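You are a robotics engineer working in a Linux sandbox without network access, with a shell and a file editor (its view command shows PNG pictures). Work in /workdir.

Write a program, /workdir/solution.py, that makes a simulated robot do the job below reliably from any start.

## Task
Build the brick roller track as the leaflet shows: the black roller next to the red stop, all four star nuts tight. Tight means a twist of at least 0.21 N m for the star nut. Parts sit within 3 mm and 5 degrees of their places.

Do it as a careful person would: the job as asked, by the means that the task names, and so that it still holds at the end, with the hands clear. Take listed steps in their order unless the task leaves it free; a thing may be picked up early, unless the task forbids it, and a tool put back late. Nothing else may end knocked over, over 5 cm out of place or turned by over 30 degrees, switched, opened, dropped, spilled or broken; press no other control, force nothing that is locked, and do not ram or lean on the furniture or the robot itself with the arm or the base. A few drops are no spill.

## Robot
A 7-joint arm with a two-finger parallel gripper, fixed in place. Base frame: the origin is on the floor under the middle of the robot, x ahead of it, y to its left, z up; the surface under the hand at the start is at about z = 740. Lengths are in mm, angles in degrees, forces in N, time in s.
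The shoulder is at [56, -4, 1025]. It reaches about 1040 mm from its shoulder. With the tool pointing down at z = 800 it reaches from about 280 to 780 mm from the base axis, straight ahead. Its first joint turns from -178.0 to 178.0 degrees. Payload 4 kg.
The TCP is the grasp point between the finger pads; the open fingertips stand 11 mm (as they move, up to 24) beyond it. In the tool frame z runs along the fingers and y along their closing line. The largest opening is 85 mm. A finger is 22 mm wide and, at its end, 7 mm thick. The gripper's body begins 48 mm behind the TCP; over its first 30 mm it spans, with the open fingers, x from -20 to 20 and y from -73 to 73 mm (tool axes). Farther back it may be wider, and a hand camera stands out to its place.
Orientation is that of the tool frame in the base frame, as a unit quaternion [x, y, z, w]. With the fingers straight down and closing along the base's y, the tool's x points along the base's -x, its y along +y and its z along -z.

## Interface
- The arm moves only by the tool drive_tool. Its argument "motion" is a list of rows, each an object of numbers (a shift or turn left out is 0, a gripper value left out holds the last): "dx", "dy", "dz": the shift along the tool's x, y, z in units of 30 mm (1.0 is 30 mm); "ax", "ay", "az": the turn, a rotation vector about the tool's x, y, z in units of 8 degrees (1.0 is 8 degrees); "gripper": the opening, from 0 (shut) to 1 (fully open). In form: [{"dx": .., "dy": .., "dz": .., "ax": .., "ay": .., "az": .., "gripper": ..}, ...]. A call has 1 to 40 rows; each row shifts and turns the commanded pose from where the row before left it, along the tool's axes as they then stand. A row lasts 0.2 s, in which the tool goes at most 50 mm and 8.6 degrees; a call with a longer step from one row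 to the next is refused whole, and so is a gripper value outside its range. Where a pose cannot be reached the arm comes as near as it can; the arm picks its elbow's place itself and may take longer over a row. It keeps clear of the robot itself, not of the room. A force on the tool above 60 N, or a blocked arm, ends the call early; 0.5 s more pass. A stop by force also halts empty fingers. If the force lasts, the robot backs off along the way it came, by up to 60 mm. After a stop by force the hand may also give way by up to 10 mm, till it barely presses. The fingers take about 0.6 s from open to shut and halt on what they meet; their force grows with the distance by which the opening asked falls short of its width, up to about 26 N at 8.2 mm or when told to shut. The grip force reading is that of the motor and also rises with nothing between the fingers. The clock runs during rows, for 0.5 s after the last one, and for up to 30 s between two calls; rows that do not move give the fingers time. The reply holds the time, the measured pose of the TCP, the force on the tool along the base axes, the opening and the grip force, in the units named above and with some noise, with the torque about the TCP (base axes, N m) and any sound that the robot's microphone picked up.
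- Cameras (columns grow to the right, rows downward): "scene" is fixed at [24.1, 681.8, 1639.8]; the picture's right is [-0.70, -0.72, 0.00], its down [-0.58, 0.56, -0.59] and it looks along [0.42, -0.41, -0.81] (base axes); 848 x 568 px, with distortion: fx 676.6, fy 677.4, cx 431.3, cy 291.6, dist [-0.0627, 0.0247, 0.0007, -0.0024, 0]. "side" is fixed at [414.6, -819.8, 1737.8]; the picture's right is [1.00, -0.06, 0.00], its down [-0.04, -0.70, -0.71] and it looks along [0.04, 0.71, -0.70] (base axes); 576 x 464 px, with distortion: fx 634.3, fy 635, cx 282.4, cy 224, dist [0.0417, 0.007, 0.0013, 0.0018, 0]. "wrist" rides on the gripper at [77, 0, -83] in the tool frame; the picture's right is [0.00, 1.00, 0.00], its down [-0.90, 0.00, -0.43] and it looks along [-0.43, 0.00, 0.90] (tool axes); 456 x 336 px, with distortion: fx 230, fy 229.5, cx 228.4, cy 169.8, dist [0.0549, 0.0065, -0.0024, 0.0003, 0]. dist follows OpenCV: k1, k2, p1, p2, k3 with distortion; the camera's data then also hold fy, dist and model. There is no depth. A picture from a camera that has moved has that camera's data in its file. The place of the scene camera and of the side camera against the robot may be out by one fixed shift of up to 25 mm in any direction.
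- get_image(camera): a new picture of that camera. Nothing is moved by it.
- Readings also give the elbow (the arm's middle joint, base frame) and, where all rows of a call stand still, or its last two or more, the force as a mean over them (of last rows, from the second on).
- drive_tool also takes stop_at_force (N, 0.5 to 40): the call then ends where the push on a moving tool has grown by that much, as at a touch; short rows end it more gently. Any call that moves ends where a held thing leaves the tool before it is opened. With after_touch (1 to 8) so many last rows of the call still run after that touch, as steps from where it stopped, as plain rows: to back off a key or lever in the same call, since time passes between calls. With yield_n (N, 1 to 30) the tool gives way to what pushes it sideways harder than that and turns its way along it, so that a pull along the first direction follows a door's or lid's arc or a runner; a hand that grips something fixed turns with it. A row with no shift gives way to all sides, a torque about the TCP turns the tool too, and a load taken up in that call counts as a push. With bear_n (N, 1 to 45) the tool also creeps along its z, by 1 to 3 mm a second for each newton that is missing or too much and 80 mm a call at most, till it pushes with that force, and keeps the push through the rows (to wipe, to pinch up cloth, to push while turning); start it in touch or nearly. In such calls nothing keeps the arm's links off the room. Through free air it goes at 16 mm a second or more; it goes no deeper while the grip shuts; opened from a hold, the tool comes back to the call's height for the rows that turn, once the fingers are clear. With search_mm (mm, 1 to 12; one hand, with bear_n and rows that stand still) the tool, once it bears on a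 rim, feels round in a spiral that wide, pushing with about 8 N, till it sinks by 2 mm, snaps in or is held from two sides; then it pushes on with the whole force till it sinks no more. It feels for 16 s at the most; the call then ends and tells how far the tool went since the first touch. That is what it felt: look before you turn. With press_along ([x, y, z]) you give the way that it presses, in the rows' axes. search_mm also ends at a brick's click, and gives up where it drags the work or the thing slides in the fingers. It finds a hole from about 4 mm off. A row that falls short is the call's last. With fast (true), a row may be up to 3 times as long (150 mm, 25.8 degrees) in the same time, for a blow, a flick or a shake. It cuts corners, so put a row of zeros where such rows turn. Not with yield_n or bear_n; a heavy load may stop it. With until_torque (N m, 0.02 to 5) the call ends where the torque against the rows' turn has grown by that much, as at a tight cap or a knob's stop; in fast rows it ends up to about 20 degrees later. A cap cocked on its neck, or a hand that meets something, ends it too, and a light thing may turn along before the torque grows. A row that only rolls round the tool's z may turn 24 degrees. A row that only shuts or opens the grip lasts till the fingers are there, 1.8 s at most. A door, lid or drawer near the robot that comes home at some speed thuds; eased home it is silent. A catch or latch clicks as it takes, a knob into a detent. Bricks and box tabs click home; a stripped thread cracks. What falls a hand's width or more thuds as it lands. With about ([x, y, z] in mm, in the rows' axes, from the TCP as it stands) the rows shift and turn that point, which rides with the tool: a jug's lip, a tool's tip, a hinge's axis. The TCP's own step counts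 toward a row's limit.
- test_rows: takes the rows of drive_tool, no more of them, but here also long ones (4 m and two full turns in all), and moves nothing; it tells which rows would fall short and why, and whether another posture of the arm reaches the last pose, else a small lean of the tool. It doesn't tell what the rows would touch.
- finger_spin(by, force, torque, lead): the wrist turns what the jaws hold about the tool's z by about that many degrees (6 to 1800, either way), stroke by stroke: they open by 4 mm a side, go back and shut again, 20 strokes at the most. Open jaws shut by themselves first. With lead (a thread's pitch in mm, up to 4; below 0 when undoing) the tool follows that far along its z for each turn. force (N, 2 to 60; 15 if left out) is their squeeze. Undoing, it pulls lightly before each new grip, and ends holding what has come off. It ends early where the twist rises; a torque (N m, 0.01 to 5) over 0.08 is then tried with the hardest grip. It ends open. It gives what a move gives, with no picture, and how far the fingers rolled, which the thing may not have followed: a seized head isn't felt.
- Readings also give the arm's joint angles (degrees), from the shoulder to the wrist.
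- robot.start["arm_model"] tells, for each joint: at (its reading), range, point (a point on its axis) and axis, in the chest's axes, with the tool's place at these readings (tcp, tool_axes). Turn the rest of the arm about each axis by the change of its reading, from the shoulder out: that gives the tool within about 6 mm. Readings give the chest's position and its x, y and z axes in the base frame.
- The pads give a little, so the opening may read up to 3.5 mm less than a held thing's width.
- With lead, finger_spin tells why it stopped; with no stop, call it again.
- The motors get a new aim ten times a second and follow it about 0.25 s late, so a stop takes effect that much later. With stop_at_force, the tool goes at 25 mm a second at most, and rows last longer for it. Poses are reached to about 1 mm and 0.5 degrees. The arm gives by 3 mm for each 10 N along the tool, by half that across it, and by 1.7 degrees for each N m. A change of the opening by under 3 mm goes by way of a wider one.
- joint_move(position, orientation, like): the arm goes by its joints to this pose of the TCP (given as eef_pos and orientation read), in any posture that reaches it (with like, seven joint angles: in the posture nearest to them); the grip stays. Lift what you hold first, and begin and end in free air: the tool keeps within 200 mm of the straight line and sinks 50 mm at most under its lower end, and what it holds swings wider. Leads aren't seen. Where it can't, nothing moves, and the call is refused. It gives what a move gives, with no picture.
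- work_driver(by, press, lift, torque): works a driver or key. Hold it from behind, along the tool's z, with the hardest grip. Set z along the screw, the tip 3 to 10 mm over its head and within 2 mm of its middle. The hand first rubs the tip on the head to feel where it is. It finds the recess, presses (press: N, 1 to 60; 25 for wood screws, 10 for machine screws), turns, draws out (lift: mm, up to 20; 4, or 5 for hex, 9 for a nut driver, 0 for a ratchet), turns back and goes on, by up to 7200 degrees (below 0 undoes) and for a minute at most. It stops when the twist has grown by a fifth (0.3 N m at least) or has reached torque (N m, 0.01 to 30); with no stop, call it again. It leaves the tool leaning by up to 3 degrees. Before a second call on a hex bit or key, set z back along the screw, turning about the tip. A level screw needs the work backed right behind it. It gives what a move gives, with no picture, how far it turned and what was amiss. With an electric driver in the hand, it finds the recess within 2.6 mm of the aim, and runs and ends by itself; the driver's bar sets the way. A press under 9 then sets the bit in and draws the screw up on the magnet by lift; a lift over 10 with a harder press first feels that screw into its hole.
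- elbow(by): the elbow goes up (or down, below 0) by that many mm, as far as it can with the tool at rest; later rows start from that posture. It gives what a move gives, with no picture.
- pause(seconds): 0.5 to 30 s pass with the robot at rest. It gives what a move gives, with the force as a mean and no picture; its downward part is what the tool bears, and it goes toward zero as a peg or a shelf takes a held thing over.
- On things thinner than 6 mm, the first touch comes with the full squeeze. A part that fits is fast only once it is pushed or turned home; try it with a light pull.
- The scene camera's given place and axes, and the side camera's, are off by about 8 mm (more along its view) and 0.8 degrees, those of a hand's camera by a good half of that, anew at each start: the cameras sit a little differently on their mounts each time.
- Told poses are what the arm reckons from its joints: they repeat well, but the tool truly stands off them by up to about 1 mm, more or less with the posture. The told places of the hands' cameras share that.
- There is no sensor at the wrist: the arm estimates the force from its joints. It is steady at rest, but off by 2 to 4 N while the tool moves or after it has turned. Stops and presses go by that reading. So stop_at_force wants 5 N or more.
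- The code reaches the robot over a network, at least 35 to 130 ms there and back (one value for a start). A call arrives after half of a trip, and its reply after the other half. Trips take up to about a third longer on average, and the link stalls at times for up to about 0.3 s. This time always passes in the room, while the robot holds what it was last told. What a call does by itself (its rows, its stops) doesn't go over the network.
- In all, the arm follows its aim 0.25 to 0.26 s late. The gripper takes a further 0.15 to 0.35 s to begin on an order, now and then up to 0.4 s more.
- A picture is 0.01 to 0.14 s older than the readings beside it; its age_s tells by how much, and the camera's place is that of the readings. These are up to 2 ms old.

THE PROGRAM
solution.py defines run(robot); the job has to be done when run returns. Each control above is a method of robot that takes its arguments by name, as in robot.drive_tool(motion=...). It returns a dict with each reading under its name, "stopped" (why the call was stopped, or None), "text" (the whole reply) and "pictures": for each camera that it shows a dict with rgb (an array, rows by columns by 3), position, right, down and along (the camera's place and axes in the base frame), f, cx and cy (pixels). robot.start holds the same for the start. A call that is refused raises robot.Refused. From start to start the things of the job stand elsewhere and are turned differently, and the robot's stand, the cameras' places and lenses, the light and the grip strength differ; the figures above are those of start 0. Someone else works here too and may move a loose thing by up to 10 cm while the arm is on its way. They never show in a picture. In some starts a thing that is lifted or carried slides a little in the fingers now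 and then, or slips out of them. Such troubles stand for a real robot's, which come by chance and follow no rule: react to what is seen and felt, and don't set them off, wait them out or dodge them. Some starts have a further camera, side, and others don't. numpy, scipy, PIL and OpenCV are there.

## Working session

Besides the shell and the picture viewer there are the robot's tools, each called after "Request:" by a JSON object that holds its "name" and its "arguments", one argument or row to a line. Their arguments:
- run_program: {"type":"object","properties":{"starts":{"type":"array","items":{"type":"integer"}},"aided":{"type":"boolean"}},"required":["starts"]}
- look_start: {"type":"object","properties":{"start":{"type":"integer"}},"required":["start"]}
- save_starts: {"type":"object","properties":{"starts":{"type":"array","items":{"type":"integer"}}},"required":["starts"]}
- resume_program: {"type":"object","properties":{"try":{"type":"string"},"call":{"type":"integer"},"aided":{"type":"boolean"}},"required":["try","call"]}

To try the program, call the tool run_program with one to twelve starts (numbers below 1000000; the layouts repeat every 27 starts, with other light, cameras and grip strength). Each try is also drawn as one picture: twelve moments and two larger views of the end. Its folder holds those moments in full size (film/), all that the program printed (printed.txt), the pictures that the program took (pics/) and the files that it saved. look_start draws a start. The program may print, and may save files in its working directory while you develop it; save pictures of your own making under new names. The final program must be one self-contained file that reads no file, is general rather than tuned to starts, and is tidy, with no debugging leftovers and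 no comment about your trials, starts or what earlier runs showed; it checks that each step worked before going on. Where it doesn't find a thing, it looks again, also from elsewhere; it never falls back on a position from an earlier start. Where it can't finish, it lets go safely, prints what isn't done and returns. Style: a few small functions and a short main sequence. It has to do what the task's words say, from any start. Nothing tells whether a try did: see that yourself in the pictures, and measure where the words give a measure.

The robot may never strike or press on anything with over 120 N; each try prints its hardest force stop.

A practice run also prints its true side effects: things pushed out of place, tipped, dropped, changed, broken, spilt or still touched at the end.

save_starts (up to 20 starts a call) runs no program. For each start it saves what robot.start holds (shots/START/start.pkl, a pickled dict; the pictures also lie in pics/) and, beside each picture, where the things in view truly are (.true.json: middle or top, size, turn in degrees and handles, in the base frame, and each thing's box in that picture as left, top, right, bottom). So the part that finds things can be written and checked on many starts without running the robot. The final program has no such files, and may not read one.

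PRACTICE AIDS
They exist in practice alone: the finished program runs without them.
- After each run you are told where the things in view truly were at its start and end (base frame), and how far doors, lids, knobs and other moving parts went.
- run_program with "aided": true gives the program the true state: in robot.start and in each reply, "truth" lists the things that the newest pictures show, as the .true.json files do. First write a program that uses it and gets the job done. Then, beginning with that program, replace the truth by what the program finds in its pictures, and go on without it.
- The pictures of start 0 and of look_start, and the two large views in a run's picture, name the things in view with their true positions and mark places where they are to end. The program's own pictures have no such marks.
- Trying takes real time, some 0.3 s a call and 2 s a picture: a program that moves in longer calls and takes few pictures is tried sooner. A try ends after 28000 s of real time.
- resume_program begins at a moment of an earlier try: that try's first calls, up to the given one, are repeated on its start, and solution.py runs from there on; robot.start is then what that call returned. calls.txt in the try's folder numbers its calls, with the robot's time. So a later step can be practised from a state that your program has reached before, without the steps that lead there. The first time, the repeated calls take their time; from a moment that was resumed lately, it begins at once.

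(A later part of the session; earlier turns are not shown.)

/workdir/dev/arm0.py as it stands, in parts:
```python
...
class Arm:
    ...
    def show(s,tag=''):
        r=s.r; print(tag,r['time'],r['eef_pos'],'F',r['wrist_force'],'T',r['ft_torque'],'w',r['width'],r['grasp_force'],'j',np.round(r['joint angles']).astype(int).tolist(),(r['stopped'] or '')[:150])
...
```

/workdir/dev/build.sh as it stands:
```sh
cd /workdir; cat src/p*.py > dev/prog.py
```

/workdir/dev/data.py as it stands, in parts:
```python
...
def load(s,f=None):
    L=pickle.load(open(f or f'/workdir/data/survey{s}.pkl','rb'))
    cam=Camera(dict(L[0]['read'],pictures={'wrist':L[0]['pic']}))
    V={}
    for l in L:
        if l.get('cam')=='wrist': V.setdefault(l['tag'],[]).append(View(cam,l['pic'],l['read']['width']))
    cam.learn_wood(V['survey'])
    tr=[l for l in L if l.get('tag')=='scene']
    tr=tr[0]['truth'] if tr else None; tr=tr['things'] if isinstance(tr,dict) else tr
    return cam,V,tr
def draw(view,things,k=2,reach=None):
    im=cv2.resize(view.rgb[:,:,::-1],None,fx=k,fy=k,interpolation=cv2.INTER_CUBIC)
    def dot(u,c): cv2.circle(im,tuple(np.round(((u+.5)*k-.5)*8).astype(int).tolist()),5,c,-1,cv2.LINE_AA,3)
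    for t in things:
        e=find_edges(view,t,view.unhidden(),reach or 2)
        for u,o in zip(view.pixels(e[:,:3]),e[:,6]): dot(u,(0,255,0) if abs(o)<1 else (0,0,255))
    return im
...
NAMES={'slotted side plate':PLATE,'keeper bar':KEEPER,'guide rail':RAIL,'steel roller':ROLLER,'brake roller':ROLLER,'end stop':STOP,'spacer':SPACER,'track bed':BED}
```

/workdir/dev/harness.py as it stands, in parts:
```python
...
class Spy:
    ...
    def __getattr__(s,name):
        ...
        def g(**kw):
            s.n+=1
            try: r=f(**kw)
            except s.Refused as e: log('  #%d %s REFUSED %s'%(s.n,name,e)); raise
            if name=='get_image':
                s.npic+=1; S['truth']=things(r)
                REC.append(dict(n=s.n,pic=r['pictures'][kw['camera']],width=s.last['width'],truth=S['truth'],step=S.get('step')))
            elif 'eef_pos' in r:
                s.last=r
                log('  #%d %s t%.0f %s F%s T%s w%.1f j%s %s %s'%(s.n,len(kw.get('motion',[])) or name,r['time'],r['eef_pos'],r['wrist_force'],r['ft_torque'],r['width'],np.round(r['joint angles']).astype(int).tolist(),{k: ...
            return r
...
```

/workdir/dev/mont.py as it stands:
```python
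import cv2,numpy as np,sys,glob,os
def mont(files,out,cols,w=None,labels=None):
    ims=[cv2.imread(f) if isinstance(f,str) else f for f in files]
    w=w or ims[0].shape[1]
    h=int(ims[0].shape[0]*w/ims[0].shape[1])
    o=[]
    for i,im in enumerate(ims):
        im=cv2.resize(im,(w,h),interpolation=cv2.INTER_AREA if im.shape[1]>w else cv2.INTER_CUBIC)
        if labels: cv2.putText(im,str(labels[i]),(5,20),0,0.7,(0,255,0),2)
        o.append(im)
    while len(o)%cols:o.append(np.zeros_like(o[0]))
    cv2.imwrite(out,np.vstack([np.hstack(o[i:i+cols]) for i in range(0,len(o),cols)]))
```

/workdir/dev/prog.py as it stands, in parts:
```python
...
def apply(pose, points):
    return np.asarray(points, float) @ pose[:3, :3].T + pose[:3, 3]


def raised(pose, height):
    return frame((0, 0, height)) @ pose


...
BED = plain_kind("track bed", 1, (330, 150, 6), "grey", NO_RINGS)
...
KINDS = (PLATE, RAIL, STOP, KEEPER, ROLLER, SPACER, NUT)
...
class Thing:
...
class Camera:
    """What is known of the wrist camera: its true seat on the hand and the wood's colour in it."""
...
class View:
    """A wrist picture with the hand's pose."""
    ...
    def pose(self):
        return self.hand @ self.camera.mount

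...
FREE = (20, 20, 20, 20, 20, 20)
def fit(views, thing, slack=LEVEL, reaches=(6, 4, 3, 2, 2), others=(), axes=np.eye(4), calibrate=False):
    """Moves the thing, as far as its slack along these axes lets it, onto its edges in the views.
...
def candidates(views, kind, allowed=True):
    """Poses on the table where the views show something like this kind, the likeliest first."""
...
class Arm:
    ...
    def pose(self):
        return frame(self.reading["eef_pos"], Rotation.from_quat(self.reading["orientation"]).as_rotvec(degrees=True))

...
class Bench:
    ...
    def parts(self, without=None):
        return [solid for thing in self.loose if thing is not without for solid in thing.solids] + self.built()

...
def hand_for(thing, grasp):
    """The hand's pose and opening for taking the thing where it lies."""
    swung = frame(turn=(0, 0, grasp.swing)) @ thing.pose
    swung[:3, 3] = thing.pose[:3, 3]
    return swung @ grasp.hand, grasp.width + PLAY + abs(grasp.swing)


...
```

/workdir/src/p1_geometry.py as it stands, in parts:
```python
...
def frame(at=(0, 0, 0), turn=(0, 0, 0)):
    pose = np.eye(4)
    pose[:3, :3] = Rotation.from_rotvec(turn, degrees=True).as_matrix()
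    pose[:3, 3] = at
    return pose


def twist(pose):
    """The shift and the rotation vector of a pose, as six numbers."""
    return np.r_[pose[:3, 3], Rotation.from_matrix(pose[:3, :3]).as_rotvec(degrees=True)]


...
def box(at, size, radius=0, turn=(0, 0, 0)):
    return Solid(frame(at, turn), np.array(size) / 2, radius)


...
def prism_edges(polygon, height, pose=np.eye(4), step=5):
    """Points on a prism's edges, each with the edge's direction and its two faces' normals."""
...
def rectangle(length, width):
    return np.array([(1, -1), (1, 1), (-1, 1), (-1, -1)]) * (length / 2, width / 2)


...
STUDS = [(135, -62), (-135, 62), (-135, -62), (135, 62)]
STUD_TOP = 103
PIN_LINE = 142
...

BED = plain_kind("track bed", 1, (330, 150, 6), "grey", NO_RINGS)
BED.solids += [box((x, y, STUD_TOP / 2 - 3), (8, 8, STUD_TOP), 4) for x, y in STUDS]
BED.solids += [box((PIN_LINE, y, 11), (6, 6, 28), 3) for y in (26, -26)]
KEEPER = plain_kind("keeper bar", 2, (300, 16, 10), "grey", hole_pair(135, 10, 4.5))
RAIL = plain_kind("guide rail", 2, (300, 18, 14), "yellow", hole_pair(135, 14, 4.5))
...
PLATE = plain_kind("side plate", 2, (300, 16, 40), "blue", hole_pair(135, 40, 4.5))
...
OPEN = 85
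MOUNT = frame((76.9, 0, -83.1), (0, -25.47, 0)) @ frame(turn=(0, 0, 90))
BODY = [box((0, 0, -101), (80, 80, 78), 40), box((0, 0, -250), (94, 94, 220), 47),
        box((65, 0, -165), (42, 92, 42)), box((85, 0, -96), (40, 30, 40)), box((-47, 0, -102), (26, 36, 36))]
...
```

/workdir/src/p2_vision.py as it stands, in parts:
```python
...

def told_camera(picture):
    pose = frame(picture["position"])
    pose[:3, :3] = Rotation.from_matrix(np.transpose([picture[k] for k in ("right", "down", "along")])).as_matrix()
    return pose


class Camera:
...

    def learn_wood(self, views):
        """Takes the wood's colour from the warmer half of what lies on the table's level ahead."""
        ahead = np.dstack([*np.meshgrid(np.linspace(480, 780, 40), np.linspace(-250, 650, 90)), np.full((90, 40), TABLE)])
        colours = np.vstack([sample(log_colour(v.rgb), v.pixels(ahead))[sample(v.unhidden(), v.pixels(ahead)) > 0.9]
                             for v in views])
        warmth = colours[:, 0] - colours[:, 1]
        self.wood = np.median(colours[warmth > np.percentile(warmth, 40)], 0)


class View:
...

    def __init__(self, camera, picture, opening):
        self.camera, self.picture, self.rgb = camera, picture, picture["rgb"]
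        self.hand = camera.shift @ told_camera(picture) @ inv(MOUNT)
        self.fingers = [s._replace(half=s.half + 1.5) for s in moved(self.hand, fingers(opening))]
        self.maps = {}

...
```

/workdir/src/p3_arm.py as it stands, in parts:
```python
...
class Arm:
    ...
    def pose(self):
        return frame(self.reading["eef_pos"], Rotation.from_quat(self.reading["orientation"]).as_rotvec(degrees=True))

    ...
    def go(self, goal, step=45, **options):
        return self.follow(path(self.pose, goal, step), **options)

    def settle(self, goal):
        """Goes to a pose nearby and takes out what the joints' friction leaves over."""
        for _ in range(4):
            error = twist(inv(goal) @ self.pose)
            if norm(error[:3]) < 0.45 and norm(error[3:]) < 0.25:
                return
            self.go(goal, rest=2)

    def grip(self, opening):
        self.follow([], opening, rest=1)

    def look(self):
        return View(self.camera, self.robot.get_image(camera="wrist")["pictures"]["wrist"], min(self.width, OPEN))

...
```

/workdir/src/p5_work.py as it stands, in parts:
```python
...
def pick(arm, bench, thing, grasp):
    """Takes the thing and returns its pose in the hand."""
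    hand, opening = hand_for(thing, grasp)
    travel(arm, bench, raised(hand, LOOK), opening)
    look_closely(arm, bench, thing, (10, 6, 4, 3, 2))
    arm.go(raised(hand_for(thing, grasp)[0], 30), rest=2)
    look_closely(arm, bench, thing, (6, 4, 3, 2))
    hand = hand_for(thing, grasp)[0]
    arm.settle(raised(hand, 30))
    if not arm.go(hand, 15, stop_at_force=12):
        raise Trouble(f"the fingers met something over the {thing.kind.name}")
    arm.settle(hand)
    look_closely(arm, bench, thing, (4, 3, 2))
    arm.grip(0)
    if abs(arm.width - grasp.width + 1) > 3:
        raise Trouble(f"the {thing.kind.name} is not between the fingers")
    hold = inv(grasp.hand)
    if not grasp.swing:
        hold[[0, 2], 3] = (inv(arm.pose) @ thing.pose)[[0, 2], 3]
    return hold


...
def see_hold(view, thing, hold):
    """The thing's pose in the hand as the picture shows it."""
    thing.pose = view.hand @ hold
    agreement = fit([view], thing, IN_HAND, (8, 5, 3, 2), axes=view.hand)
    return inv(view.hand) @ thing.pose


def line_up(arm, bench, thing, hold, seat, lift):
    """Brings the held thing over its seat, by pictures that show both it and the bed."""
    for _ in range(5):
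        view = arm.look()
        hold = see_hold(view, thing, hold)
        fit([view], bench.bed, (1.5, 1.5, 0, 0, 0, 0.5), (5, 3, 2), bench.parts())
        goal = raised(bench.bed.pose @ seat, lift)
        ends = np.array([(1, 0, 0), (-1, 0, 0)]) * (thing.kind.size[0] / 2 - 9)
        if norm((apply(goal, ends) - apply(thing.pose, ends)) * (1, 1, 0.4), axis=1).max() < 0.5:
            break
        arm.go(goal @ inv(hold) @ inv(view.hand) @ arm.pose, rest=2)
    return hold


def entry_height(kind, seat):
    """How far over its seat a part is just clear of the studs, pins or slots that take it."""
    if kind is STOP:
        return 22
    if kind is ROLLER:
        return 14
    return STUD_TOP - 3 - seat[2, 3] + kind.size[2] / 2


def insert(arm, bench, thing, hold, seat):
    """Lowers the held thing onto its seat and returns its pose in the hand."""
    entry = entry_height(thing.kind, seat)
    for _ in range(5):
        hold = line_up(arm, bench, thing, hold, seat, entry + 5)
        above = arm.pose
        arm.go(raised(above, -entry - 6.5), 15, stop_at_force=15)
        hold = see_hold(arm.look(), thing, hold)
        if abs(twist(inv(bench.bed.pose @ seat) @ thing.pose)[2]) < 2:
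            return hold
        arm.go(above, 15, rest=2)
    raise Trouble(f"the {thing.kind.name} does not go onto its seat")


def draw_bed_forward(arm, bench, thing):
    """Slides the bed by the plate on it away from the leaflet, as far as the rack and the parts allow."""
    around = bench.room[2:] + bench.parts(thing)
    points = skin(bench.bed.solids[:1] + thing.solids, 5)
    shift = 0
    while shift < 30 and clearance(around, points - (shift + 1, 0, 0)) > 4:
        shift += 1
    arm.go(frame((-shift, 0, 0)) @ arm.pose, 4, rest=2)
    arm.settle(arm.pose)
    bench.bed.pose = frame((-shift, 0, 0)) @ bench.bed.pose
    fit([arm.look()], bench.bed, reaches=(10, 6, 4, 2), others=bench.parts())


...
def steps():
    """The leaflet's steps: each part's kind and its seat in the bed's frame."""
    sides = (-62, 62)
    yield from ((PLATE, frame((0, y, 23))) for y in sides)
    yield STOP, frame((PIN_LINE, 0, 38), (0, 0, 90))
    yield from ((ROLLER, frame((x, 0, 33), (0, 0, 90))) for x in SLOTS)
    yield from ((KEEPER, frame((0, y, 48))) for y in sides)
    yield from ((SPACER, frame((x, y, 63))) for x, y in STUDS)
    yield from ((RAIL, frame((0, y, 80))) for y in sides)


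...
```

```bash
cd /workdir; tail -n +13 runs/013_start0/log.txt | cut -c1-210 | head -95
```

```text
  #22 15 t35 [532.1, 278.8, 943.0] F[-2.9, -3.2, 1.2] T[0.75, -0.24, 0.03] w85.2 j[55, 55, 35, 51, -2, 96, -119]  
  #24 25 t40 [541.8, 218.7, 942.9] F[-0.5, -1.1, 1.4] T[0.23, -0.2, -0.12] w85.2 j[-28, 50, -67, 90, 22, 53, 55]  
  #26 4 t42 [512.0, 189.6, 913.1] F[2.2, -1.3, 1.4] T[0.53, -0.1, 0.19] w85.2 j[-41, 57, -72, 101, 21, 43, 63]  
  #28 16 t46 [471.4, 248.7, 963.4] F[-1.2, -1.1, 1.8] T[0.42, -0.04, -0.24] w85.2 j[50, 17, 11, 109, 22, 37, -56]  
  #30 5 t48 [502.9, 249.2, 952.5] F[-1.0, -1.5, 1.0] T[0.23, -0.32, -0.12] w85.2 j[33, 28, 3, 87, 1, 60, -31]  
    fit track bed  q0.92 d [-3.88  2.11  0.    0.    0.    0.27] at [578.09 250.62 743.  ] -90.00
STOCK 11.6s [('late', 518, 489, 760, -1), ('late', 493, 36, 760, 178), ('rail', 540, -90, 747, 177), ('stop', 438, 91, 775, 170), (' bar', 545, 538, 745, 179), (' bar', 491, -33, 745, 177), ('ller', 405, 199, 7
STEP 31 side plate [  0. -62.  23.]
  plan 0.1s side plate [493.2   36.09 760.  ] cost -45 tilt 20/20 swing 0 head -182/-90 hold [-25.69   0.    14.36]
  #32 9 t62 [511.8, 35.3, 852.1] F[-2.2, -3.0, 1.1] T[0.79, -0.43, -0.11] w27.6 j[10, 25, 4, 122, 3, 14, -11]  
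    fit side plate  q0.85 d [-0.43 -0.17  0.    0.    0.    0.02] at [492.77  35.92 760.  ] 178.13
  #34 3 t63 [511.8, 35.9, 812.1] F[-1.8, 0.6, 1.3] T[0.33, -0.41, -0.39] w27.6 j[10, 30, 5, 124, 3, 5, -11]  
    fit side plate  q0.90 d [ 0.3  -0.54  0.    0.    0.   -0.  ] at [493.07  35.37 760.  ] 178.13
  #36 3 t65 [512.1, 34.4, 812.5] F[-1.7, 0.7, 1.2] T[0.32, -0.39, -0.32] w27.6 j[10, 30, 5, 124, 3, 5, -11]  
  #37 3 t66 [512.9, 34.9, 812.5] F[-1.9, -0.3, 1.2] T[0.43, -0.45, -0.27] w27.6 j[9, 30, 4, 124, 3, 5, -10]  
  #38 3 t67 [512.1, 34.4, 812.6] F[-0.8, -1.4, 1.3] T[0.56, -0.17, -0.19] w27.6 j[10, 30, 5, 124, 3, 5, -11]  
  #39 3 t68 [511.2, 35.0, 811.4] F[0.3, -3.1, 2.0] T[0.82, 0.02, -0.1] w27.6 j[10, 30, 5, 124, 3, 5, -11]  
  #40 2 t70 [512.8, 34.5, 782.5] F[0.2, 1.7, -0.4] T[-0.38, 0.18, 0.04] w27.6 j[10, 35, 5, 125, 3, 0, -11] {'stop_at_force': 12} 
  #41 3 t71 [512.8, 34.5, 782.6] F[0.4, 2.2, -0.5] T[-0.41, 0.16, -0.01] w27.6 j[10, 35, 5, 125, 3, 0, -11]  
  #42 3 t72 [512.6, 35.0, 782.3] F[0.8, 2.1, -1.9] T[-0.49, 0.1, -0.02] w27.6 j[9, 35, 4, 125, 3, 0, -11]  
  #43 3 t73 [511.6, 34.7, 782.1] F[0.9, 1.9, -1.5] T[-0.32, 0.2, -0.11] w27.6 j[10, 35, 5, 126, 3, 0, -11]  
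  #44 3 t75 [512.3, 35.1, 782.2] F[1.0, 1.3, -0.6] T[-0.27, 0.3, 0.0] w27.6 j[10, 35, 5, 125, 3, 0, -11]  
    fit side plate  q0.80 d [-0.07 -0.07  0.    0.    0.    0.09] at [493.    35.31 760.  ] 178.22
  #46 1 t76 [512.4, 34.5, 782.0] F[-0.5, -1.7, 0.6] T[-0.22, 0.37, 0.12] w16.0 j[10, 35, 5, 125, 3, 0, -11]  
  #47 5 t77 [512.7, 34.8, 822.4] F[-0.9, 2.4, -6.4] T[-0.34, -0.08, -0.08] w16.0 j[9, 29, 4, 124, 3, 8, -11]  
    fit side plate hand q0.77 d [-0.12  0.09  0.14  0.   -0.13  0.03] at [492.98  35.65 800.12] 177.87
  #49 17 t82 [514.4, 270.4, 893.9] F[-2.2, 1.2, -4.5] T[-0.31, -0.2, 0.16] w16.0 j[-4, 40, -39, 92, 8, 46, 59]  
    fit side plate hand q0.76 d [ 0.05  0.17 -0.16  0.01  0.34  0.1 ] at [514.72 251.42 871.67] -90.15
    fit track bed  q0.97 d [ 0.37  0.46  0.    0.    0.   -0.15] at [578.46 251.09 743.  ] -90.15
  #51 3 t83 [516.2, 270.7, 890.5] F[-1.5, 0.9, -4.3] T[-0.31, -0.06, 0.18] w16.0 j[-4, 40, -39, 92, 9, 45, 59]  
    fit side plate hand q0.73 d [ 0.27  0.07 -0.05  0.02  0.19 -0.03] at [516.79 251.75 868.42] -90.13
    fit track bed  q0.97 d [0.1  0.02 0.   0.   0.   0.03] at [578.56 251.1  743.  ] -90.12
  #53 3 t84 [516.4, 270.1, 890.0] F[-1.8, 1.2, -4.8] T[-0.39, -0.05, 0.11] w16.0 j[-4, 40, -39, 92, 9, 46, 59]  
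    fit side plate hand q0.71 d [ 0.18  0.05 -0.15  0.01  0.12 -0.03] at [516.86 250.96 868.34] -89.59
    fit track bed  q0.97 d [-0.04  0.04  0.    0.    0.   -0.02] at [578.52 251.14 743.  ] -90.14
  #55 3 t85 [516.4, 270.3, 889.7] F[-2.5, 2.1, -3.5] T[-0.45, -0.1, -0.03] w16.0 j[-3, 40, -38, 92, 9, 45, 58]  
    fit side plate hand q0.74 d [ 0.01  0.04 -0.12  0.01  0.11 -0.03] at [516.81 251.3  868.38] -90.07
    fit track bed  q0.97 d [ 0.01  0.28  0.    0.    0.   -0.  ] at [578.54 251.42 743.  ] -90.14
  #57 3 t87 [515.6, 270.3, 889.1] F[-2.3, 2.0, -3.8] T[-0.26, -0.22, 0.06] w16.0 j[-3, 40, -38, 93, 9, 45, 58]  
    fit side plate hand q0.74 d [-0.    0.04  0.01  0.01  0.02 -0.02] at [516.07 251.4  867.26] -90.39
    fit track bed  q0.97 d [-0.17  0.01  0.    0.    0.   -0.05] at [578.37 251.43 743.  ] -90.19
  #59 3 t88 [516.1, 271.0, 889.9] F[-1.2, 2.6, -4.0] T[-0.41, -0.07, 0.08] w16.0 j[-3, 40, -38, 92, 9, 46, 58]  
  #60 7 t93 [515.9, 269.8, 790.4] F[-2.1, -6.1, 4.0] T[-0.05, -0.1, 0.13] w16.0 j[0, 49, -33, 97, 13, 32, 57] {'stop_at_force': 15} 
    fit side plate hand q0.79 d [ 0.08 -0.01  0.07  0.02  0.13 -0.07] at [516.51 250.79 768.94] -90.19
  #62 9 t95 [517.2, 274.2, 892.1] F[0.9, -0.4, -0.3] T[0.12, 0.01, 0.07] w0.0 j[-3, 40, -39, 92, 9, 45, 58]  stopped in row 9: the held thing left the tool; the commanded pose is now the measured one
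    fit side plate hand q0.02 d [ 0.1  -0.   -0.01 -0.01  0.04 -0.  ] at [517.67 255.62 869.94] -90.20
    fit track bed  q0.29 d [-0.13  0.62  0.    0.    0.    0.38] at [578.24 252.05 743.  ] -89.81
  #64 3 t97 [515.7, 270.6, 889.2] F[1.5, -0.3, 0.7] T[0.01, 0.14, 0.03] w0.0 j[-3, 40, -38, 93, 9, 45, 58]  
    fit side plate hand q0.23 d [ 1.08 -0.53 -0.06  0.02  0.31 -0.66] at [515.63 252.54 868.26] -89.06
    fit track bed  q0.32 d [-0.43 -0.12  0.    0.    0.    0.41] at [577.81 251.93 743.  ] -89.40
  #66 3 t98 [516.1, 269.8, 888.2] F[1.0, 0.5, 0.4] T[-0.07, 0.28, 0.02] w0.0 j[-3, 41, -38, 92, 9, 46, 58]  
    fit side plate hand q0.30 d [ 0.64 -0.19 -0.01  0.01  0.11 -0.27] at [515.85 252.43 867.29] -89.30
    fit track bed  q0.32 d [-0.31 -0.23  0.    0.    0.    0.22] at [577.5  251.71 743.  ] -89.18
  #68 3 t99 [516.3, 268.7, 889.3] F[1.0, 0.0, -0.9] T[0.04, 0.31, 0.06] w0.0 j[-3, 40, -38, 92, 9, 46, 58]  
    fit side plate hand q0.30 d [ 1.16 -0.14  0.18  0.01  0.03 -0.2 ] at [515.66 252.25 868.86] -89.12
    fit track bed  q0.32 d [-0.03  0.19  0.    0.    0.    0.01] at [577.48 251.9  743.  ] -89.17
  #70 3 t100 [515.5, 266.8, 888.1] F[1.2, -1.5, -2.2] T[0.33, 0.45, 0.04] w0.0 j[-3, 40, -38, 92, 10, 46, 58]  
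    fit side plate hand q0.30 d [ 0.87  0.12  0.3   0.   -0.24  0.16] at [514.93 251.4  867.76] -89.24
    fit track bed  q0.31 d [-0.21 -0.07 -0.    0.    0.    0.04] at [577.26 251.83 743.  ] -89.12
  #72 3 t102 [515.8, 266.2, 888.3] F[1.3, -0.9, -1.3] T[0.15, 0.36, 0.08] w0.0 j[-4, 40, -38, 92, 9, 46, 58]  
  #73 7 t106 [515.9, 266.7, 813.9] F[-2.0, 0.2, 1.6] T[-0.11, -0.4, -0.07] w0.0 j[-1, 47, -35, 96, 12, 36, 58] {'stop_at_force': 15} stopped in row 6: the force on the tool changed by as much as was asked; the 
    fit side plate hand q0.00 d [ 0. -0.  0. -0.  0.  0.] at [515.45 250.87 793.47] -89.18
  #75 7 t108 [516.1, 266.1, 888.2] F[-0.4, 0.1, -0.9] T[0.13, -0.14, 0.05] w0.0 j[-4, 40, -38, 92, 9, 46, 58]  
    fit side plate hand q0.30 d [ 0.32  0.   -0.    0.    0.14 -0.01] at [515.43 250.74 867.75] -89.17
    fit track bed  q0.33 d [-0.45 -0.22  0.    0.    0.    0.05] at [576.81 251.61 743.  ] -89.08
  #77 3 t109 [515.2, 265.4, 888.3] F[-1.6, 0.3, -0.7] T[0.06, -0.34, 0.0] w0.0 j[-4, 40, -38, 92, 9, 46, 58]  
    fit side plate hand q0.30 d [ 0.07  0.09  0.02  0.   -0.02  0.11] at [514.82 250.32 867.65] -89.28
    fit track bed  q0.33 d [-0.24  0.25  0.    0.    0.   -0.03] at [576.57 251.86 743.  ] -89.11
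  #79 3 t110 [514.5, 265.8, 888.2] F[-1.6, -0.5, -0.3] T[0.18, -0.34, 0.0] w0.0 j[-3, 40, -38, 93, 10, 46, 58]  
    fit side plate hand q0.30 d [-0.34  0.1   0.21 -0.   -0.44  0.12] at [514.59 250.53 867.5 ] -88.88
    fit track bed  q0.33 d [ 0.16 -0.12  0.    0.    0.   -0.04] at [576.73 251.74 743.  ] -89.15
  #81 3 t112 [515.5, 265.8, 889.2] F[-2.0, 1.7, 0.1] T[-0.29, -0.47, -0.02] w0.0 j[-4, 40, -39, 92, 9, 46, 59]  
    fit side plate hand q0.32 d [-0.27 -0.01 -0.23  0.01  0.32 -0.02] at [515.05 250.36 868.31] -89.20
    fit track bed  q0.33 d [-0.25 -0.05  0.    0.    0.    0.02] at [576.48 251.69 743.  ] -89.13
  #83 3 t113 [514.5, 266.8, 889.0] F[-1.4, 0.6, 0.0] T[-0.08, -0.45, -0.1] w0.0 j[-4, 40, -39, 93, 9, 45, 58]  
    fit side plate hand q0.32 d [ 0.04  0.02 -0.03  0.01  0.03  0.  ] at [514.38 251.05 868.51] -89.19
    fit track bed  q0.33 d [ 0.32  0.08  0.    0.    0.   -0.07] at [576.8  251.77 743.  ] -89.21
  #85 3 t114 [514.3, 266.8, 888.2] F[-0.5, 0.2, 0.6] T[-0.02, -0.4, -0.08] w0.0 j[-4, 40, -38, 93, 9, 45, 58]  
  #86 7 t119 [515.2, 266.7, 814.2] F[0.5, -1.9, -0.7] T[0.34, 0.17, -0.02] w0.0 j[-1, 47, -35, 96, 12, 35, 58] {'stop_at_force': 15} stopped in row 6: the force on the tool changed by as much as was asked; the 
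    fit side plate hand q0.00 d [ 0. -0.  0.  0. -0. -0.] at [514.9  251.23 793.32] -89.19
  #88 7 t121 [514.0, 267.1, 887.7] F[-0.6, -0.8, 0.7] T[0.1, 0.01, -0.08] w0.0 j[-4, 40, -38, 93, 10, 45, 58]  
    fit side plate hand q0.32 d [ 0.06  0.05 -0.05  0.    0.15  0.03] at [514.2  251.38 867.13] -89.20
    fit track bed  q0.33 d [ 0.09 -0.04  0.    0.    0.   -0.  ] at [576.9  251.73 743.  ] -89.21
  #90 3 t122 [514.8, 266.4, 888.6] F[0.3, -0.9, 0.0] T[0.1, 0.07, 0.05] w0.0 j[-4, 40, -38, 93, 10, 45, 58]  
    fit side plate hand q0.32 d [ 0.16 -0.05 -0.09  0.01  0.2  -0.09] at [514.62 250.91 868.27] -89.14
    fit track bed  q0.33 d [-0.25  0.13  0.    0.    0.   -0.05] at [576.65 251.85 743.  ] -89.26
  #92 3 t123 [514.9, 266.5, 888.5] F[0.0, -0.2, -0.3] T[-0.03, 0.12, 0.02] w0.0 j[-3, 40, -38, 92, 10, 46, 58]  
    fit side plate hand q0.34 d [0.31 0.08 0.05 0.   0.06 0.07] at [514.9  251.1  868.22] -89.20
    fit track bed  q0.33 d [-0.01 -0.24  0.    0.    0.   -0.01] at [576.64 251.61 743.  ] -89.28
  #94 3 t124 [514.8, 266.4, 887.6] F[-0.2, -0.8, -0.4] T[-0.04, -0.01, 0.05] w0.0 j[-3, 40, -38, 92, 10, 46, 58]  
    fit side plate hand q0.32 d [ 0.18  0.05 -0.07  0.01  0.19 -0.  ] at [514.93 251.48 867.23] -89.17
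    fit track bed  q0.33 d [-0.03  0.23 -0.    0.    0.    0.06] at [576.61 251.84 743.  ] -89.21
  #96 3 t126 [514.1, 265.7, 888.7] F[-0.1, -0.2, 0.2] T[-0.11, 0.06, -0.1] w0.0 j[-3, 40, -38, 93, 10, 46, 58]  
    fit side plate hand q0.33 d [0.58 0.05 0.05 0.   0.15 0.03] at [514.42 251.19 868.64] -89.21
    fit track bed  q0.31 d [ 0.46 -0.03  0.    0.    0.   -0.02] at [577.07 251.82 743.  ] -89.23
```

```bash
cd /workdir/dev; cat > show.py <<'E'
"""show.py RUN n1 n2 ... : montage of the pictures of these calls with the fits drawn; prints truth"""
from data import *
from mont import mont
import sys,glob
KN={k.name:k for k in KINDS+(BED,)}
def rec(run):
    d=glob.glob(f'/workdir/runs/{run}*')[0]; return pickle.load(open(d+'/rec.pkl','rb'))
def view(D,n):
    r=[r for r in D['rec'] if r['n']==n][0]; return r,View(D['camera'],r['pic'],min(85,r['width']))
if __name__=='__main__':
    D=rec(sys.argv[1]); ims=[]; ns=[int(a) for a in sys.argv[2:] if a.isdigit()]
    for n in ns:
        r,v=view(D,n); ims.append(draw(v,[Thing(KN[f[0]],f[1]) for f in r.get('fits',[]) if 'raw' not in sys.argv]))
        if 'truth' in sys.argv:
            for t in r['truth']: print(n,t['name'],t['centre'],t['yaw'],t['tilt'],t['foot_top_z'])
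    mont(ims,'/workdir/dev/a.png',2 if len(ims)<5 else 3,700 if len(ims)<5 else 520,ns)
E
python3 show.py 013 45 58 61 63 truth | grep -E "plate|bed"; python3 show.py 013 45 56 61 63
```

```text
45 track bed [578.0, 250.0, 791.0] -90.0 0 [740.0, 843.0]
45 slotted side plate [518.0, 489.0, 760.0] -1.0 0 [740.0, 780.0]
45 slotted side plate [494.0, 35.0, 760.0] -2.0 0 [740.0, 780.0]
58 track bed [578.0, 250.0, 791.0] -90.0 0 [740.0, 843.0]
58 slotted side plate [518.0, 489.0, 760.0] -1.0 0 [740.0, 780.0]
58 slotted side plate [516.0, 251.0, 866.0] 90.0 1 [845.0, 888.0]
61 track bed [578.0, 250.0, 791.0] -90.0 0 [740.0, 843.0]
61 slotted side plate [518.0, 489.0, 760.0] -1.0 0 [740.0, 780.0]
61 slotted side plate [516.0, 251.0, 768.0] 90.0 0 [748.0, 788.0]
63 track bed [569.0, 251.0, 791.0] -89.0 0 [740.0, 843.0]
63 slotted side plate [518.0, 489.0, 760.0] -1.0 0 [740.0, 780.0]
63 slotted side plate [507.0, 250.0, 768.0] 91.0 0 [748.0, 788.0]
```

View /workdir/dev/a.png

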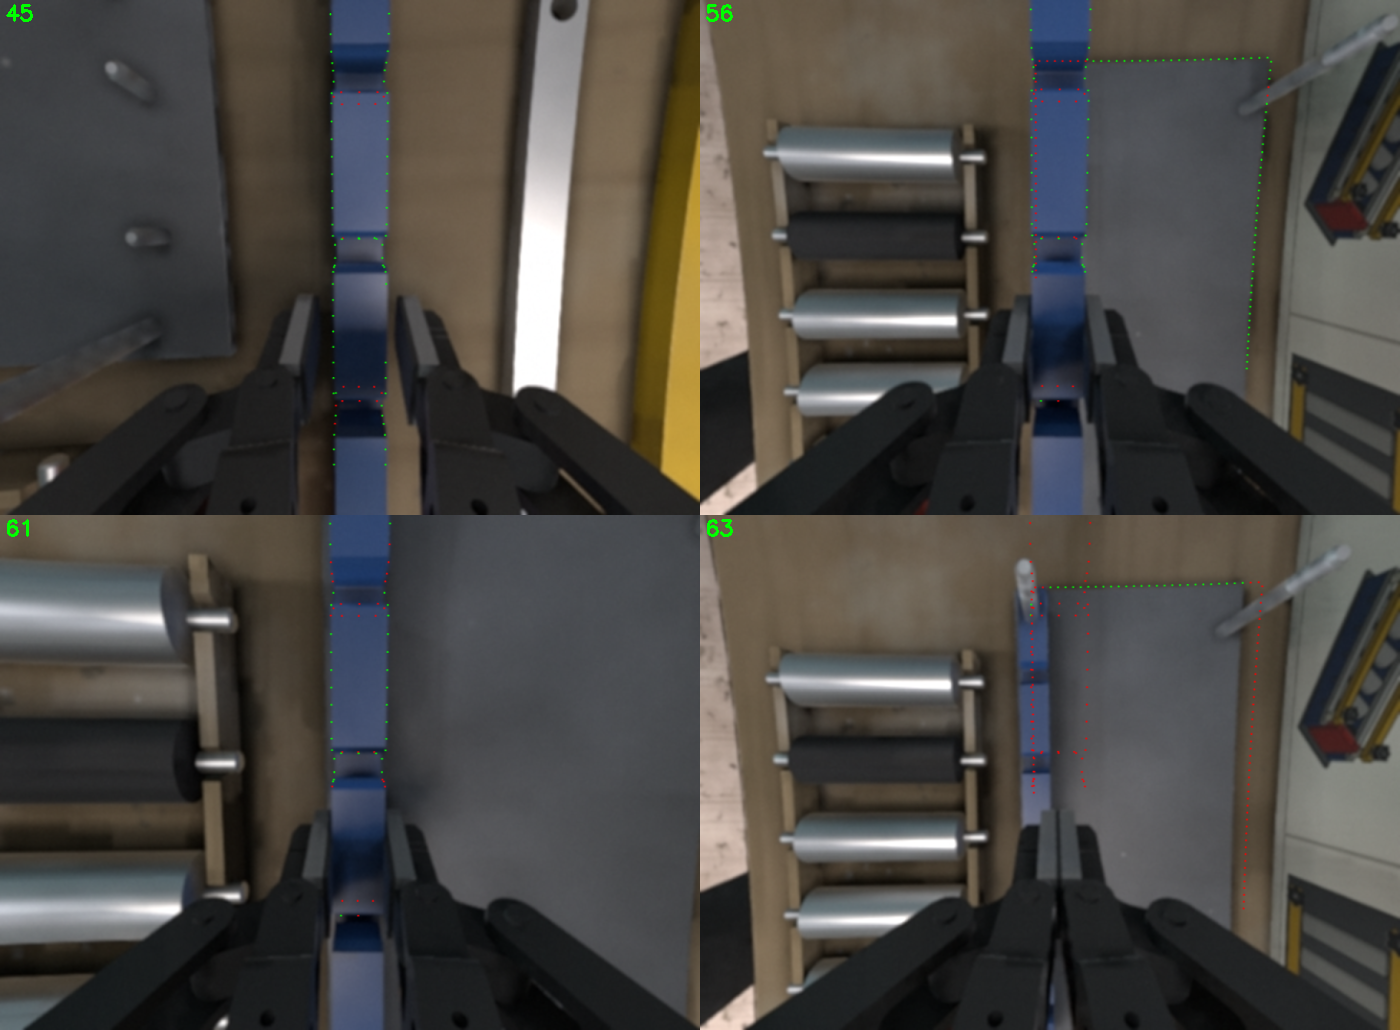

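```bash
cd /workdir; python3 - <<'E'
p='src/p1_geometry.py'; s=open(p).read()
s=s.replace('STUD_TOP = 103','STUD_TOP = 99')
s=s.replace('(330, 150, 6), "grey"','(330, 150, 8), "grey"')
s=s.replace('box((x, y, STUD_TOP / 2 - 3), (8, 8, STUD_TOP), 4)','box((x, y, STUD_TOP / 2), (8, 8, STUD_TOP), 4)')
s=s.replace('box((PIN_LINE, y, 11), (6, 6, 28), 3)','box((PIN_LINE, y, 12), (6, 6, 24), 3)')
open(p,'w').write(s)
p='src/p5_work.py'; s=open(p).read()
s=s.replace('return STUD_TOP - 3 - seat','return STUD_TOP - seat')
s=s.replace('(0, y, 23)','(0, y, 24)').replace('(PIN_LINE, 0, 38)','(PIN_LINE, 0, 39)').replace('(x, 0, 33)','(x, 0, 34)').replace('(0, y, 48)','(0, y, 49)').replace('(x, y, 63)','(x, y, 64)').replace('(0, y, 80)','(0, y, 81)')
open(p,'w').write(s)
E
sh dev/build.sh; cd dev; cat > t12.py <<'E'
from data import *
import sys
for s in (0,1,2,3,5,7):
  for th in (6,8):
    prog.BED.outline=prism_edges(rectangle(330,150),th); prog.BED.size=(330,150,th)
    cam,V,tr=load(s); S=V['survey']
    sc,bed=next(candidates(S,BED))
    fit(S,bed,reaches=(8,6,4)); q=fit(S+V['calib'],bed,reaches=(8,6,4,3,2,2,2),calibrate=True)
    out=[]
    for t in tr:
        k=NAMES[t['name']]
        if k in(PLATE,RAIL):
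            th_=Thing(k,frame(t['centre'],(0,0,t['yaw']))); fit(S,th_,FREE,(4,3,2,2)); out.append(th_.pose[:3,3]-t['centre'])
    print(s,th,'%.3f'%q,twist(inv(MOUNT)@cam.mount),np.mean(out,0),np.std(out,0))
E
python3 t12.py
```

```text
0 6 0.935 [-1.88  2.36  1.73 -0.05 -0.21 -0.12] [-0.08  0.72 -1.74] [0.57 0.53 1.14]
0 8 0.917 [-1.87  2.83  0.27 -0.02 -0.21 -0.13] [-0.02  0.58 -0.2 ] [0.48 0.46 0.98]
1 6 0.938 [-2.48 -1.67  1.45 -0.2   0.02  0.19] [-0.02  0.64 -0.86] [0.08 0.47 0.83]
1 8 0.949 [-2.75 -1.86  0.43 -0.24  0.05  0.19] [-0.06  0.6   0.19] [0.13 0.53 0.87]
2 6 0.961 [-3.57 -4.99  0.41 -0.36  0.04  0.05] [ 1.58  0.03 -1.49] [0.48 0.86 0.74]
2 8 0.933 [-3.73 -4.59 -0.66 -0.33  0.07  0.06] [ 1.61 -0.05 -0.32] [0.48 0.79 0.63]
3 6 0.897 [-0.38 -0.16 -0.13 -0.4   0.43 -0.25] [0.03 0.87 0.38] [0.42 0.54 1.67]
3 8 0.862 [-0.27  0.86 -1.61 -0.29  0.42 -0.27] [-0.03  0.76  2.14] [0.33 0.58 1.75]
5 6 0.953 [-3.64  1.25  4.12 -0.4   0.09 -0.17] [ 0.34  0.44 -1.53] [0.37 0.45 1.07]
5 8 0.910 [-3.67  1.82  2.67 -0.34  0.09 -0.2 ] [ 0.34  0.47 -0.06] [0.29 0.44 1.03]
7 6 0.941 [-3.68 -4.67 -7.99  0.   -0.05  0.03] [-0.02  0.98 -0.96] [0.17 0.35 0.83]
7 8 0.927 [-3.8  -4.27 -8.94  0.04 -0.03  0.04] [-0.05  0.87  0.09] [0.21 0.38 0.73]
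```

```bash
cd /workdir; python3 - <<'E'
p='src/p3_arm.py'; s=open(p).read()
old=s[s.index('    def settle('):s.index('    def grip(')]
new='''    def settle(self, goal):
        """Takes out what the joints' friction has left over of the way to a pose."""
        for _ in range(3):
            error = twist(inv(goal) @ self.pose)
            if norm(error[:3]) < 0.9 and norm(error[3:]) < 0.35:
                return
            self.go(goal, rest=2)

'''
s=s.replace(old,new); open(p,'w').write(s)
p='src/p5_work.py'; s=open(p).read()
s=s.replace('''    hand = hand_for(thing, grasp)[0]
    arm.settle(raised(hand, 30))
''','''    hand = hand_for(thing, grasp)[0]
''')
old=s[s.index('def line_up('):s.index('def entry_height')]
new='''def line_up(arm, bench, thing, hold, seat, lift):
    """Brings the held thing over its seat, by pictures that show both it and the bed."""
    ends = np.array([(1, 0, 0), (-1, 0, 0)]) * (thing.kind.size[0] / 2 - 9)
    for _ in range(2):
        view = arm.look()
        hold = see_hold(view, thing, hold)
        fit([view], bench.bed, (1.5, 1.5, 0, 0, 0, 0.5), (5, 3, 2), bench.parts() + thing.solids)
        goal = raised(bench.bed.pose @ seat, lift)
        for moves in range(4):
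            if norm((apply(goal, ends) - apply(arm.pose @ hold, ends)) * (1, 1, 0.3), axis=1).max() < 0.7:
                break
            arm.go(goal @ inv(hold), rest=2)
        if not moves:
            break
    return hold


'''
s=s.replace(old,new)
s=s.replace("arm.go(above, 15, rest=2)","arm.go(above, 15, stop_at_force=12)")
s=s.replace("@ thing.pose)[2]) < 2:","@ thing.pose)[2]) < 2.5:")
s=s.replace("arm.go(raised(above, -entry - 6.5), 15, stop_at_force=15)","arm.go(raised(above, -entry - 7.5), 15, stop_at_force=15)")
s=s.replace("    arm.settle(arm.pose)\n","")
open(p,'w').write(s)
E
sh dev/build.sh; cd dev; cat > t13.py <<'E'
from show import *
D=rec('013')
import re
L=open('../runs/013_start0/log.txt').read()
for n in (45,48,50,52,54,56,58,61):
    r,v=view(D,n); print(n,twist(v.hand))
E
python3 t13.py; grep -E "#(44|47|49|51|53|55|57|60) " ../runs/013_start0/log.txt | cut -c1-50; python3 -c "
import pickle;print(pickle.load(open('/workdir/data/survey0.pkl','rb'))[3]['read'])" | cut -c1-700
```

```text
45 [512.43  35.52 781.85 176.75  -3.2   31.36]
48 [512.39  34.94 822.35 177.14  -3.31  31.03]
50 [ 514.49  270.81  893.76 -116.44 -116.36  -20.44]
52 [ 516.5   270.9   890.37 -116.45 -116.35  -20.44]
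54 [ 516.36  270.19  889.9  -116.23 -117.14  -19.8 ]
56 [ 516.3   270.64  889.75 -116.98 -116.98  -20.1 ]
58 [ 515.65  270.64  888.73 -117.17 -116.47  -20.38]
61 [ 516.18  270.14  790.27 -117.29 -116.72  -19.49]
  #44 3 t75 [512.3, 35.1, 782.2] F[1.0, 1.3, -0.6]
  #47 5 t77 [512.7, 34.8, 822.4] F[-0.9, 2.4, -6.4
  #49 17 t82 [514.4, 270.4, 893.9] F[-2.2, 1.2, -4
  #51 3 t83 [516.2, 270.7, 890.5] F[-1.5, 0.9, -4.
  #53 3 t84 [516.4, 270.1, 890.0] F[-1.8, 1.2, -4.
  #55 3 t85 [516.4, 270.3, 889.7] F[-2.5, 2.1, -3.
  #57 3 t87 [515.6, 270.3, 889.1] F[-2.3, 2.0, -3.
  #60 7 t93 [515.9, 269.8, 790.4] F[-2.1, -6.1, 4.
{'stopped': None, 'text': "time: 14.4\neef_pos: [416.7, 222.9, 1070.2]\norientation: [0.958, 0.274, 0.087, -0.024]\nwrist_force: [-0.6, -2.5, 0.8]\nmean force: [-1.25, -1.52, 0.95]\nft_torque: [0.7, 0.16, -0.02]\nwidth: 85.2\ngrasp_force: 0.1\njoint angles: [10.9, 9.3, -24.8, 93.7, 5.0, 67.5, -4.7]\nelbow: [125.0, 7.1, 1440.1]\njoints allow a turn about the tool's z of: [170.0, -240.0]\nchest position: [0.1, 0.0, 1024.7]\nchest axes: [[1.0, 0.0, 0.0], [0.0, 1.0, 0.0], [0.0, 0.0, 1.0]]", 'time': 14.4, 'eef_pos': [416.7, 222.9, 1070.2], 'orientation': [0.958, 0.274, 0.087, -0.024], 'wrist_force': [-0.6, -2.5, 0.8], 'mean force': [-1.25, -1.52, 0.95], 'ft_torque': [0.7, 0.16, -0.02], 'width': 8
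```

```bash
cd /workdir/dev; cat > t13.py <<'E'
from data import *
for s in (0,3,7):
    L=pickle.load(open(f'/workdir/data/survey{s}.pkl','rb'))
    cam=Camera(dict(L[0]['read'],pictures={'wrist':L[0]['pic']}))
    print(s,cam.shift[:3,3],L[0]['pic']['right'],L[0]['pic']['position'])
    for l in L[1:16:2]:
        if l.get('cam')=='wrist':
            r=l['read']; p=frame(r["eef_pos"], Rotation.from_quat(r["orientation"]).as_rotvec(degrees=True))
            v=View(cam,l['pic'],85); print('  ',v.hand[:3,3]-p[:3,3],twist(inv(p)@v.hand))
E
python3 t13.py
```

```text
0 [ 0.43 -0.1  -1.57] [0. 1. 0.] [ 382.7    2.4 1118.6]
   [ 0.06  0.08 -0.23] [-0.01 -0.09  0.23 -0.04 -0.07  0.06]
   [ 0.25  0.26 -0.15] [ 0.32 -0.08  0.21 -0.04  0.02  0.11]
   [-0.18  0.55 -0.14] [ 0.27 -0.44  0.3   0.    0.   -0.03]
   [ 0.05  0.37 -0.29] [-0.06 -0.36  0.3   0.   -0.01 -0.02]
   [-0.24  0.3  -0.08] [-0.25 -0.3  -0.02  0.01  0.05  0.  ]
   [0.11 0.22 0.19] [ 0.12 -0.22 -0.18 -0.01 -0.08  0.09]
   [ 0.55 -0.04 -0.1 ] [-0.55 -0.02  0.1  -0.07 -0.01  0.14]
3 [ 0.05  0.11 -0.65] [0. 1. 0.] [ 295.2  306.  1155.3]
   [ 0.18 -0.03  0.37] [ 0.24 -0.04 -0.33 -0.   -0.04 -0.06]
   [-0.12 -0.14  0.18] [-0.14  0.05 -0.21  0.03  0.08  0.04]
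   [ 0.13 -0.18  0.76] [ 0.28  0.2  -0.72  0.12 -0.03  0.  ]
   [-0.23 -0.06  0.19] [-0.12  0.04 -0.28  0.1  -0.09 -0.08]
   [-0.22 -0.04  0.1 ] [-0.15  0.04 -0.18  0.05 -0.01 -0.11]
   [-0.13 -0.3   0.24] [-0.11  0.3  -0.25  0.02  0.02 -0.03]
   [-0.03 -0.15  0.4 ] [-0.02  0.15 -0.41  0.02  0.03 -0.06]
7 [ 0.35  0.11 -1.65] [-0.  1.  0.] [ 371.9  -98.3 1206.9]
   [-0.02  0.18  0.12] [-0.07 -0.16 -0.13  0.03 -0.02 -0.13]
   [ 0.04 -0.23 -0.24] [-0.13  0.21  0.22  0.01  0.06  0.05]
   [-0.1   0.21  0.11] [ 0.17 -0.2  -0.04  0.08  0.11 -0.1 ]
   [-0.4   0.37 -0.17] [-0.4  -0.4  -0.02  0.09 -0.02  0.02]
   [-0.22  0.21 -0.07] [-0.22 -0.21 -0.03  0.13  0.05  0.03]
   [-0.27  0.24  0.03] [-0.26 -0.24 -0.05  0.07 -0.01 -0.03]
   [-0.03  0.41 -0.21] [ 0.01  0.41  0.21  0.   -0.03  0.01]
```

```bash
cd /workdir/dev; cat > t13.py <<'E'
from data import *
for s in (0,1,2,3,5,7,9,11):
  o=[]
  for mode in (0,1):
    cam,V,tr=load(s); S=V['survey']
    L=[l for l in pickle.load(open(f'/workdir/data/survey{s}.pkl','rb')) if l.get('cam')=='wrist']
    if mode:
        for v in S+V['calib']:
            r=[l for l in L if l['pic']['position']==v.picture['position']][0]['read']
            v.hand=frame(r["eef_pos"], Rotation.from_quat(r["orientation"]).as_rotvec(degrees=True))
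    sc,bed=next(candidates(S,BED))
    fit(S,bed,reaches=(8,6,4)); q=fit(S+V['calib'],bed,reaches=(8,6,4,3,2,2,2),calibrate=True)
    ps=[]
    for v in V['calib']:
        t=Thing(BED,bed.pose); fit([v],t,reaches=(2,2)); ps.append(t.pose[:2,3])
    o.append('%.3f %s'%(q,np.std(ps,0)))
  print(s,o)
E
python3 t13.py
```

```text
Traceback (most recent call last):
  File "/workdir/dev/t13.py", line 9, in <module>
    r=[l for l in L if l['pic']['position']==v.picture['position']][0]['read']
                       ^^^^^^^^^^^^^^^^^^^^^^^^^^^^^^^^^^^^^^^^^^^
ValueError: The truth value of an array with more than one element is ambiguous. Use a.any() or a.all()
```

```bash
cd /workdir/dev; sed -i "s/if l\['pic'\]\['position'\]==v.picture\['position'\]/if (l['pic']['position']==v.picture['position']).all()/" t13.py; python3 t13.py
```

```text
0 ['0.917 [0.1  0.13]', '0.888 [0.14 0.28]']
1 ['0.949 [0.29 0.2 ]', '0.956 [0.22 0.27]']
2 ['0.933 [0.27 0.36]', '0.898 [0.39 0.52]']
3 ['0.862 [0.19 0.45]', '0.848 [0.21 0.13]']
5 ['0.910 [0.17 0.24]', '0.925 [0.18 0.36]']
7 ['0.927 [0.26 0.14]', '0.898 [0.39 0.1 ]']
9 ['0.925 [0.08 0.14]', '0.942 [0.13 0.24]']
11 ['0.869 [0.49 0.28]', '0.904 [0.16 0.36]']
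```

```bash
cd /workdir; python3 - <<'E'
p='src/p1_geometry.py'; s=open(p).read()
s=s.replace('MOUNT = frame((76.9, 0, -83.1), (0, -25.47, 0)) @ frame(turn=(0, 0, 90))\n','')
open(p,'w').write(s)
p='src/p2_vision.py'; s=open(p).read()
old=s[s.index('def told_camera('):s.index('    def learn_wood')]
new='''def tool_pose(reading):
    return frame(reading["eef_pos"], Rotation.from_quat(reading["orientation"]).as_rotvec(degrees=True))


class Camera:
    """What is known of the wrist camera: its seat on the hand and the wood's colour in it."""

    def __init__(self, start):
        picture = start["pictures"]["wrist"]
        axes = Rotation.from_matrix(np.transpose([picture[k] for k in ("right", "down", "along")]))
        self.mount = inv(tool_pose(start)) @ frame(picture["position"], axes.as_rotvec(degrees=True))
        self.wood = None

'''
s=s.replace(old,new)
s=s.replace('''    def __init__(self, camera, picture, opening):
        self.camera, self.picture, self.rgb = camera, picture, picture["rgb"]
        self.hand = camera.shift @ told_camera(picture) @ inv(MOUNT)
''','''    def __init__(self, camera, picture, hand, opening):
        self.camera, self.picture, self.rgb, self.hand = camera, picture, picture["rgb"], hand
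''')
open(p,'w').write(s)
p='src/p3_arm.py'; s=open(p).read()
s=s.replace('''return frame(self.reading["eef_pos"], Rotation.from_quat(self.reading["orientation"]).as_rotvec(degrees=True))''','return tool_pose(self.reading)')
s=s.replace('''        return View(self.camera, self.robot.get_image(camera="wrist")["pictures"]["wrist"], min(self.width, OPEN))''','''        picture = self.robot.get_image(camera="wrist")["pictures"]["wrist"]
        return View(self.camera, picture, self.pose, min(self.width, OPEN))''')
open(p,'w').write(s)
p='dev/harness.py'; s=open(p).read()
s=s.replace("width=s.last['width'],","width=s.last['width'],hand=tool_pose(s.last),")
open(p,'w').write(s)
p='dev/show.py'; s=open(p).read()
s=s.replace("r['pic'],min(","r['pic'],r['hand'],min(")
open(p,'w').write(s)
p='dev/data.py'; s=open(p).read()
s=s.replace("View(cam,l['pic'],l['read']['width'])","View(cam,l['pic'],tool_pose(l['read']),l['read']['width'])")
open(p,'w').write(s)
E
sh dev/build.sh; cd dev; python3 t10.py 0 5
```

```text
0 pla 76/82(0.6) 61/79(0.8) [27/26] rai 88/95(0.1) 75/91(0.5) [30/34] sto 66/88(0.4) [25/11] bar 96/78(1.1) 91/82(1.0) [34/32] rol 90/74(1.0) 88/85(0.3) 88/85(0.8) 76/86(0.2) 73/84(0.1) [62/41] spa 75/82(1.5) 73/80(0.2) 72/81 64/71(1.3) [] nut 88/58 79/62 76/69 74/58 []
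5 pla 84/79(0.3) 70/83(1.1) [28/25] rai 91/92(0.2) 88/90(0.6) [31/25] sto 65/86(0.6) [] bar 97/77(0.7) 90/83(0.9) [32/29] rol 88/86(1.0) 88/85(1.3) 85/88(1.1) 75/87(0.8) 75/87(0.5) [48/31] spa 67/84 67/92(1.0) 66/93(0.5) 60/83(0.6) [] nut 84/48 82/65 80/78 74/60 [49/0]
```

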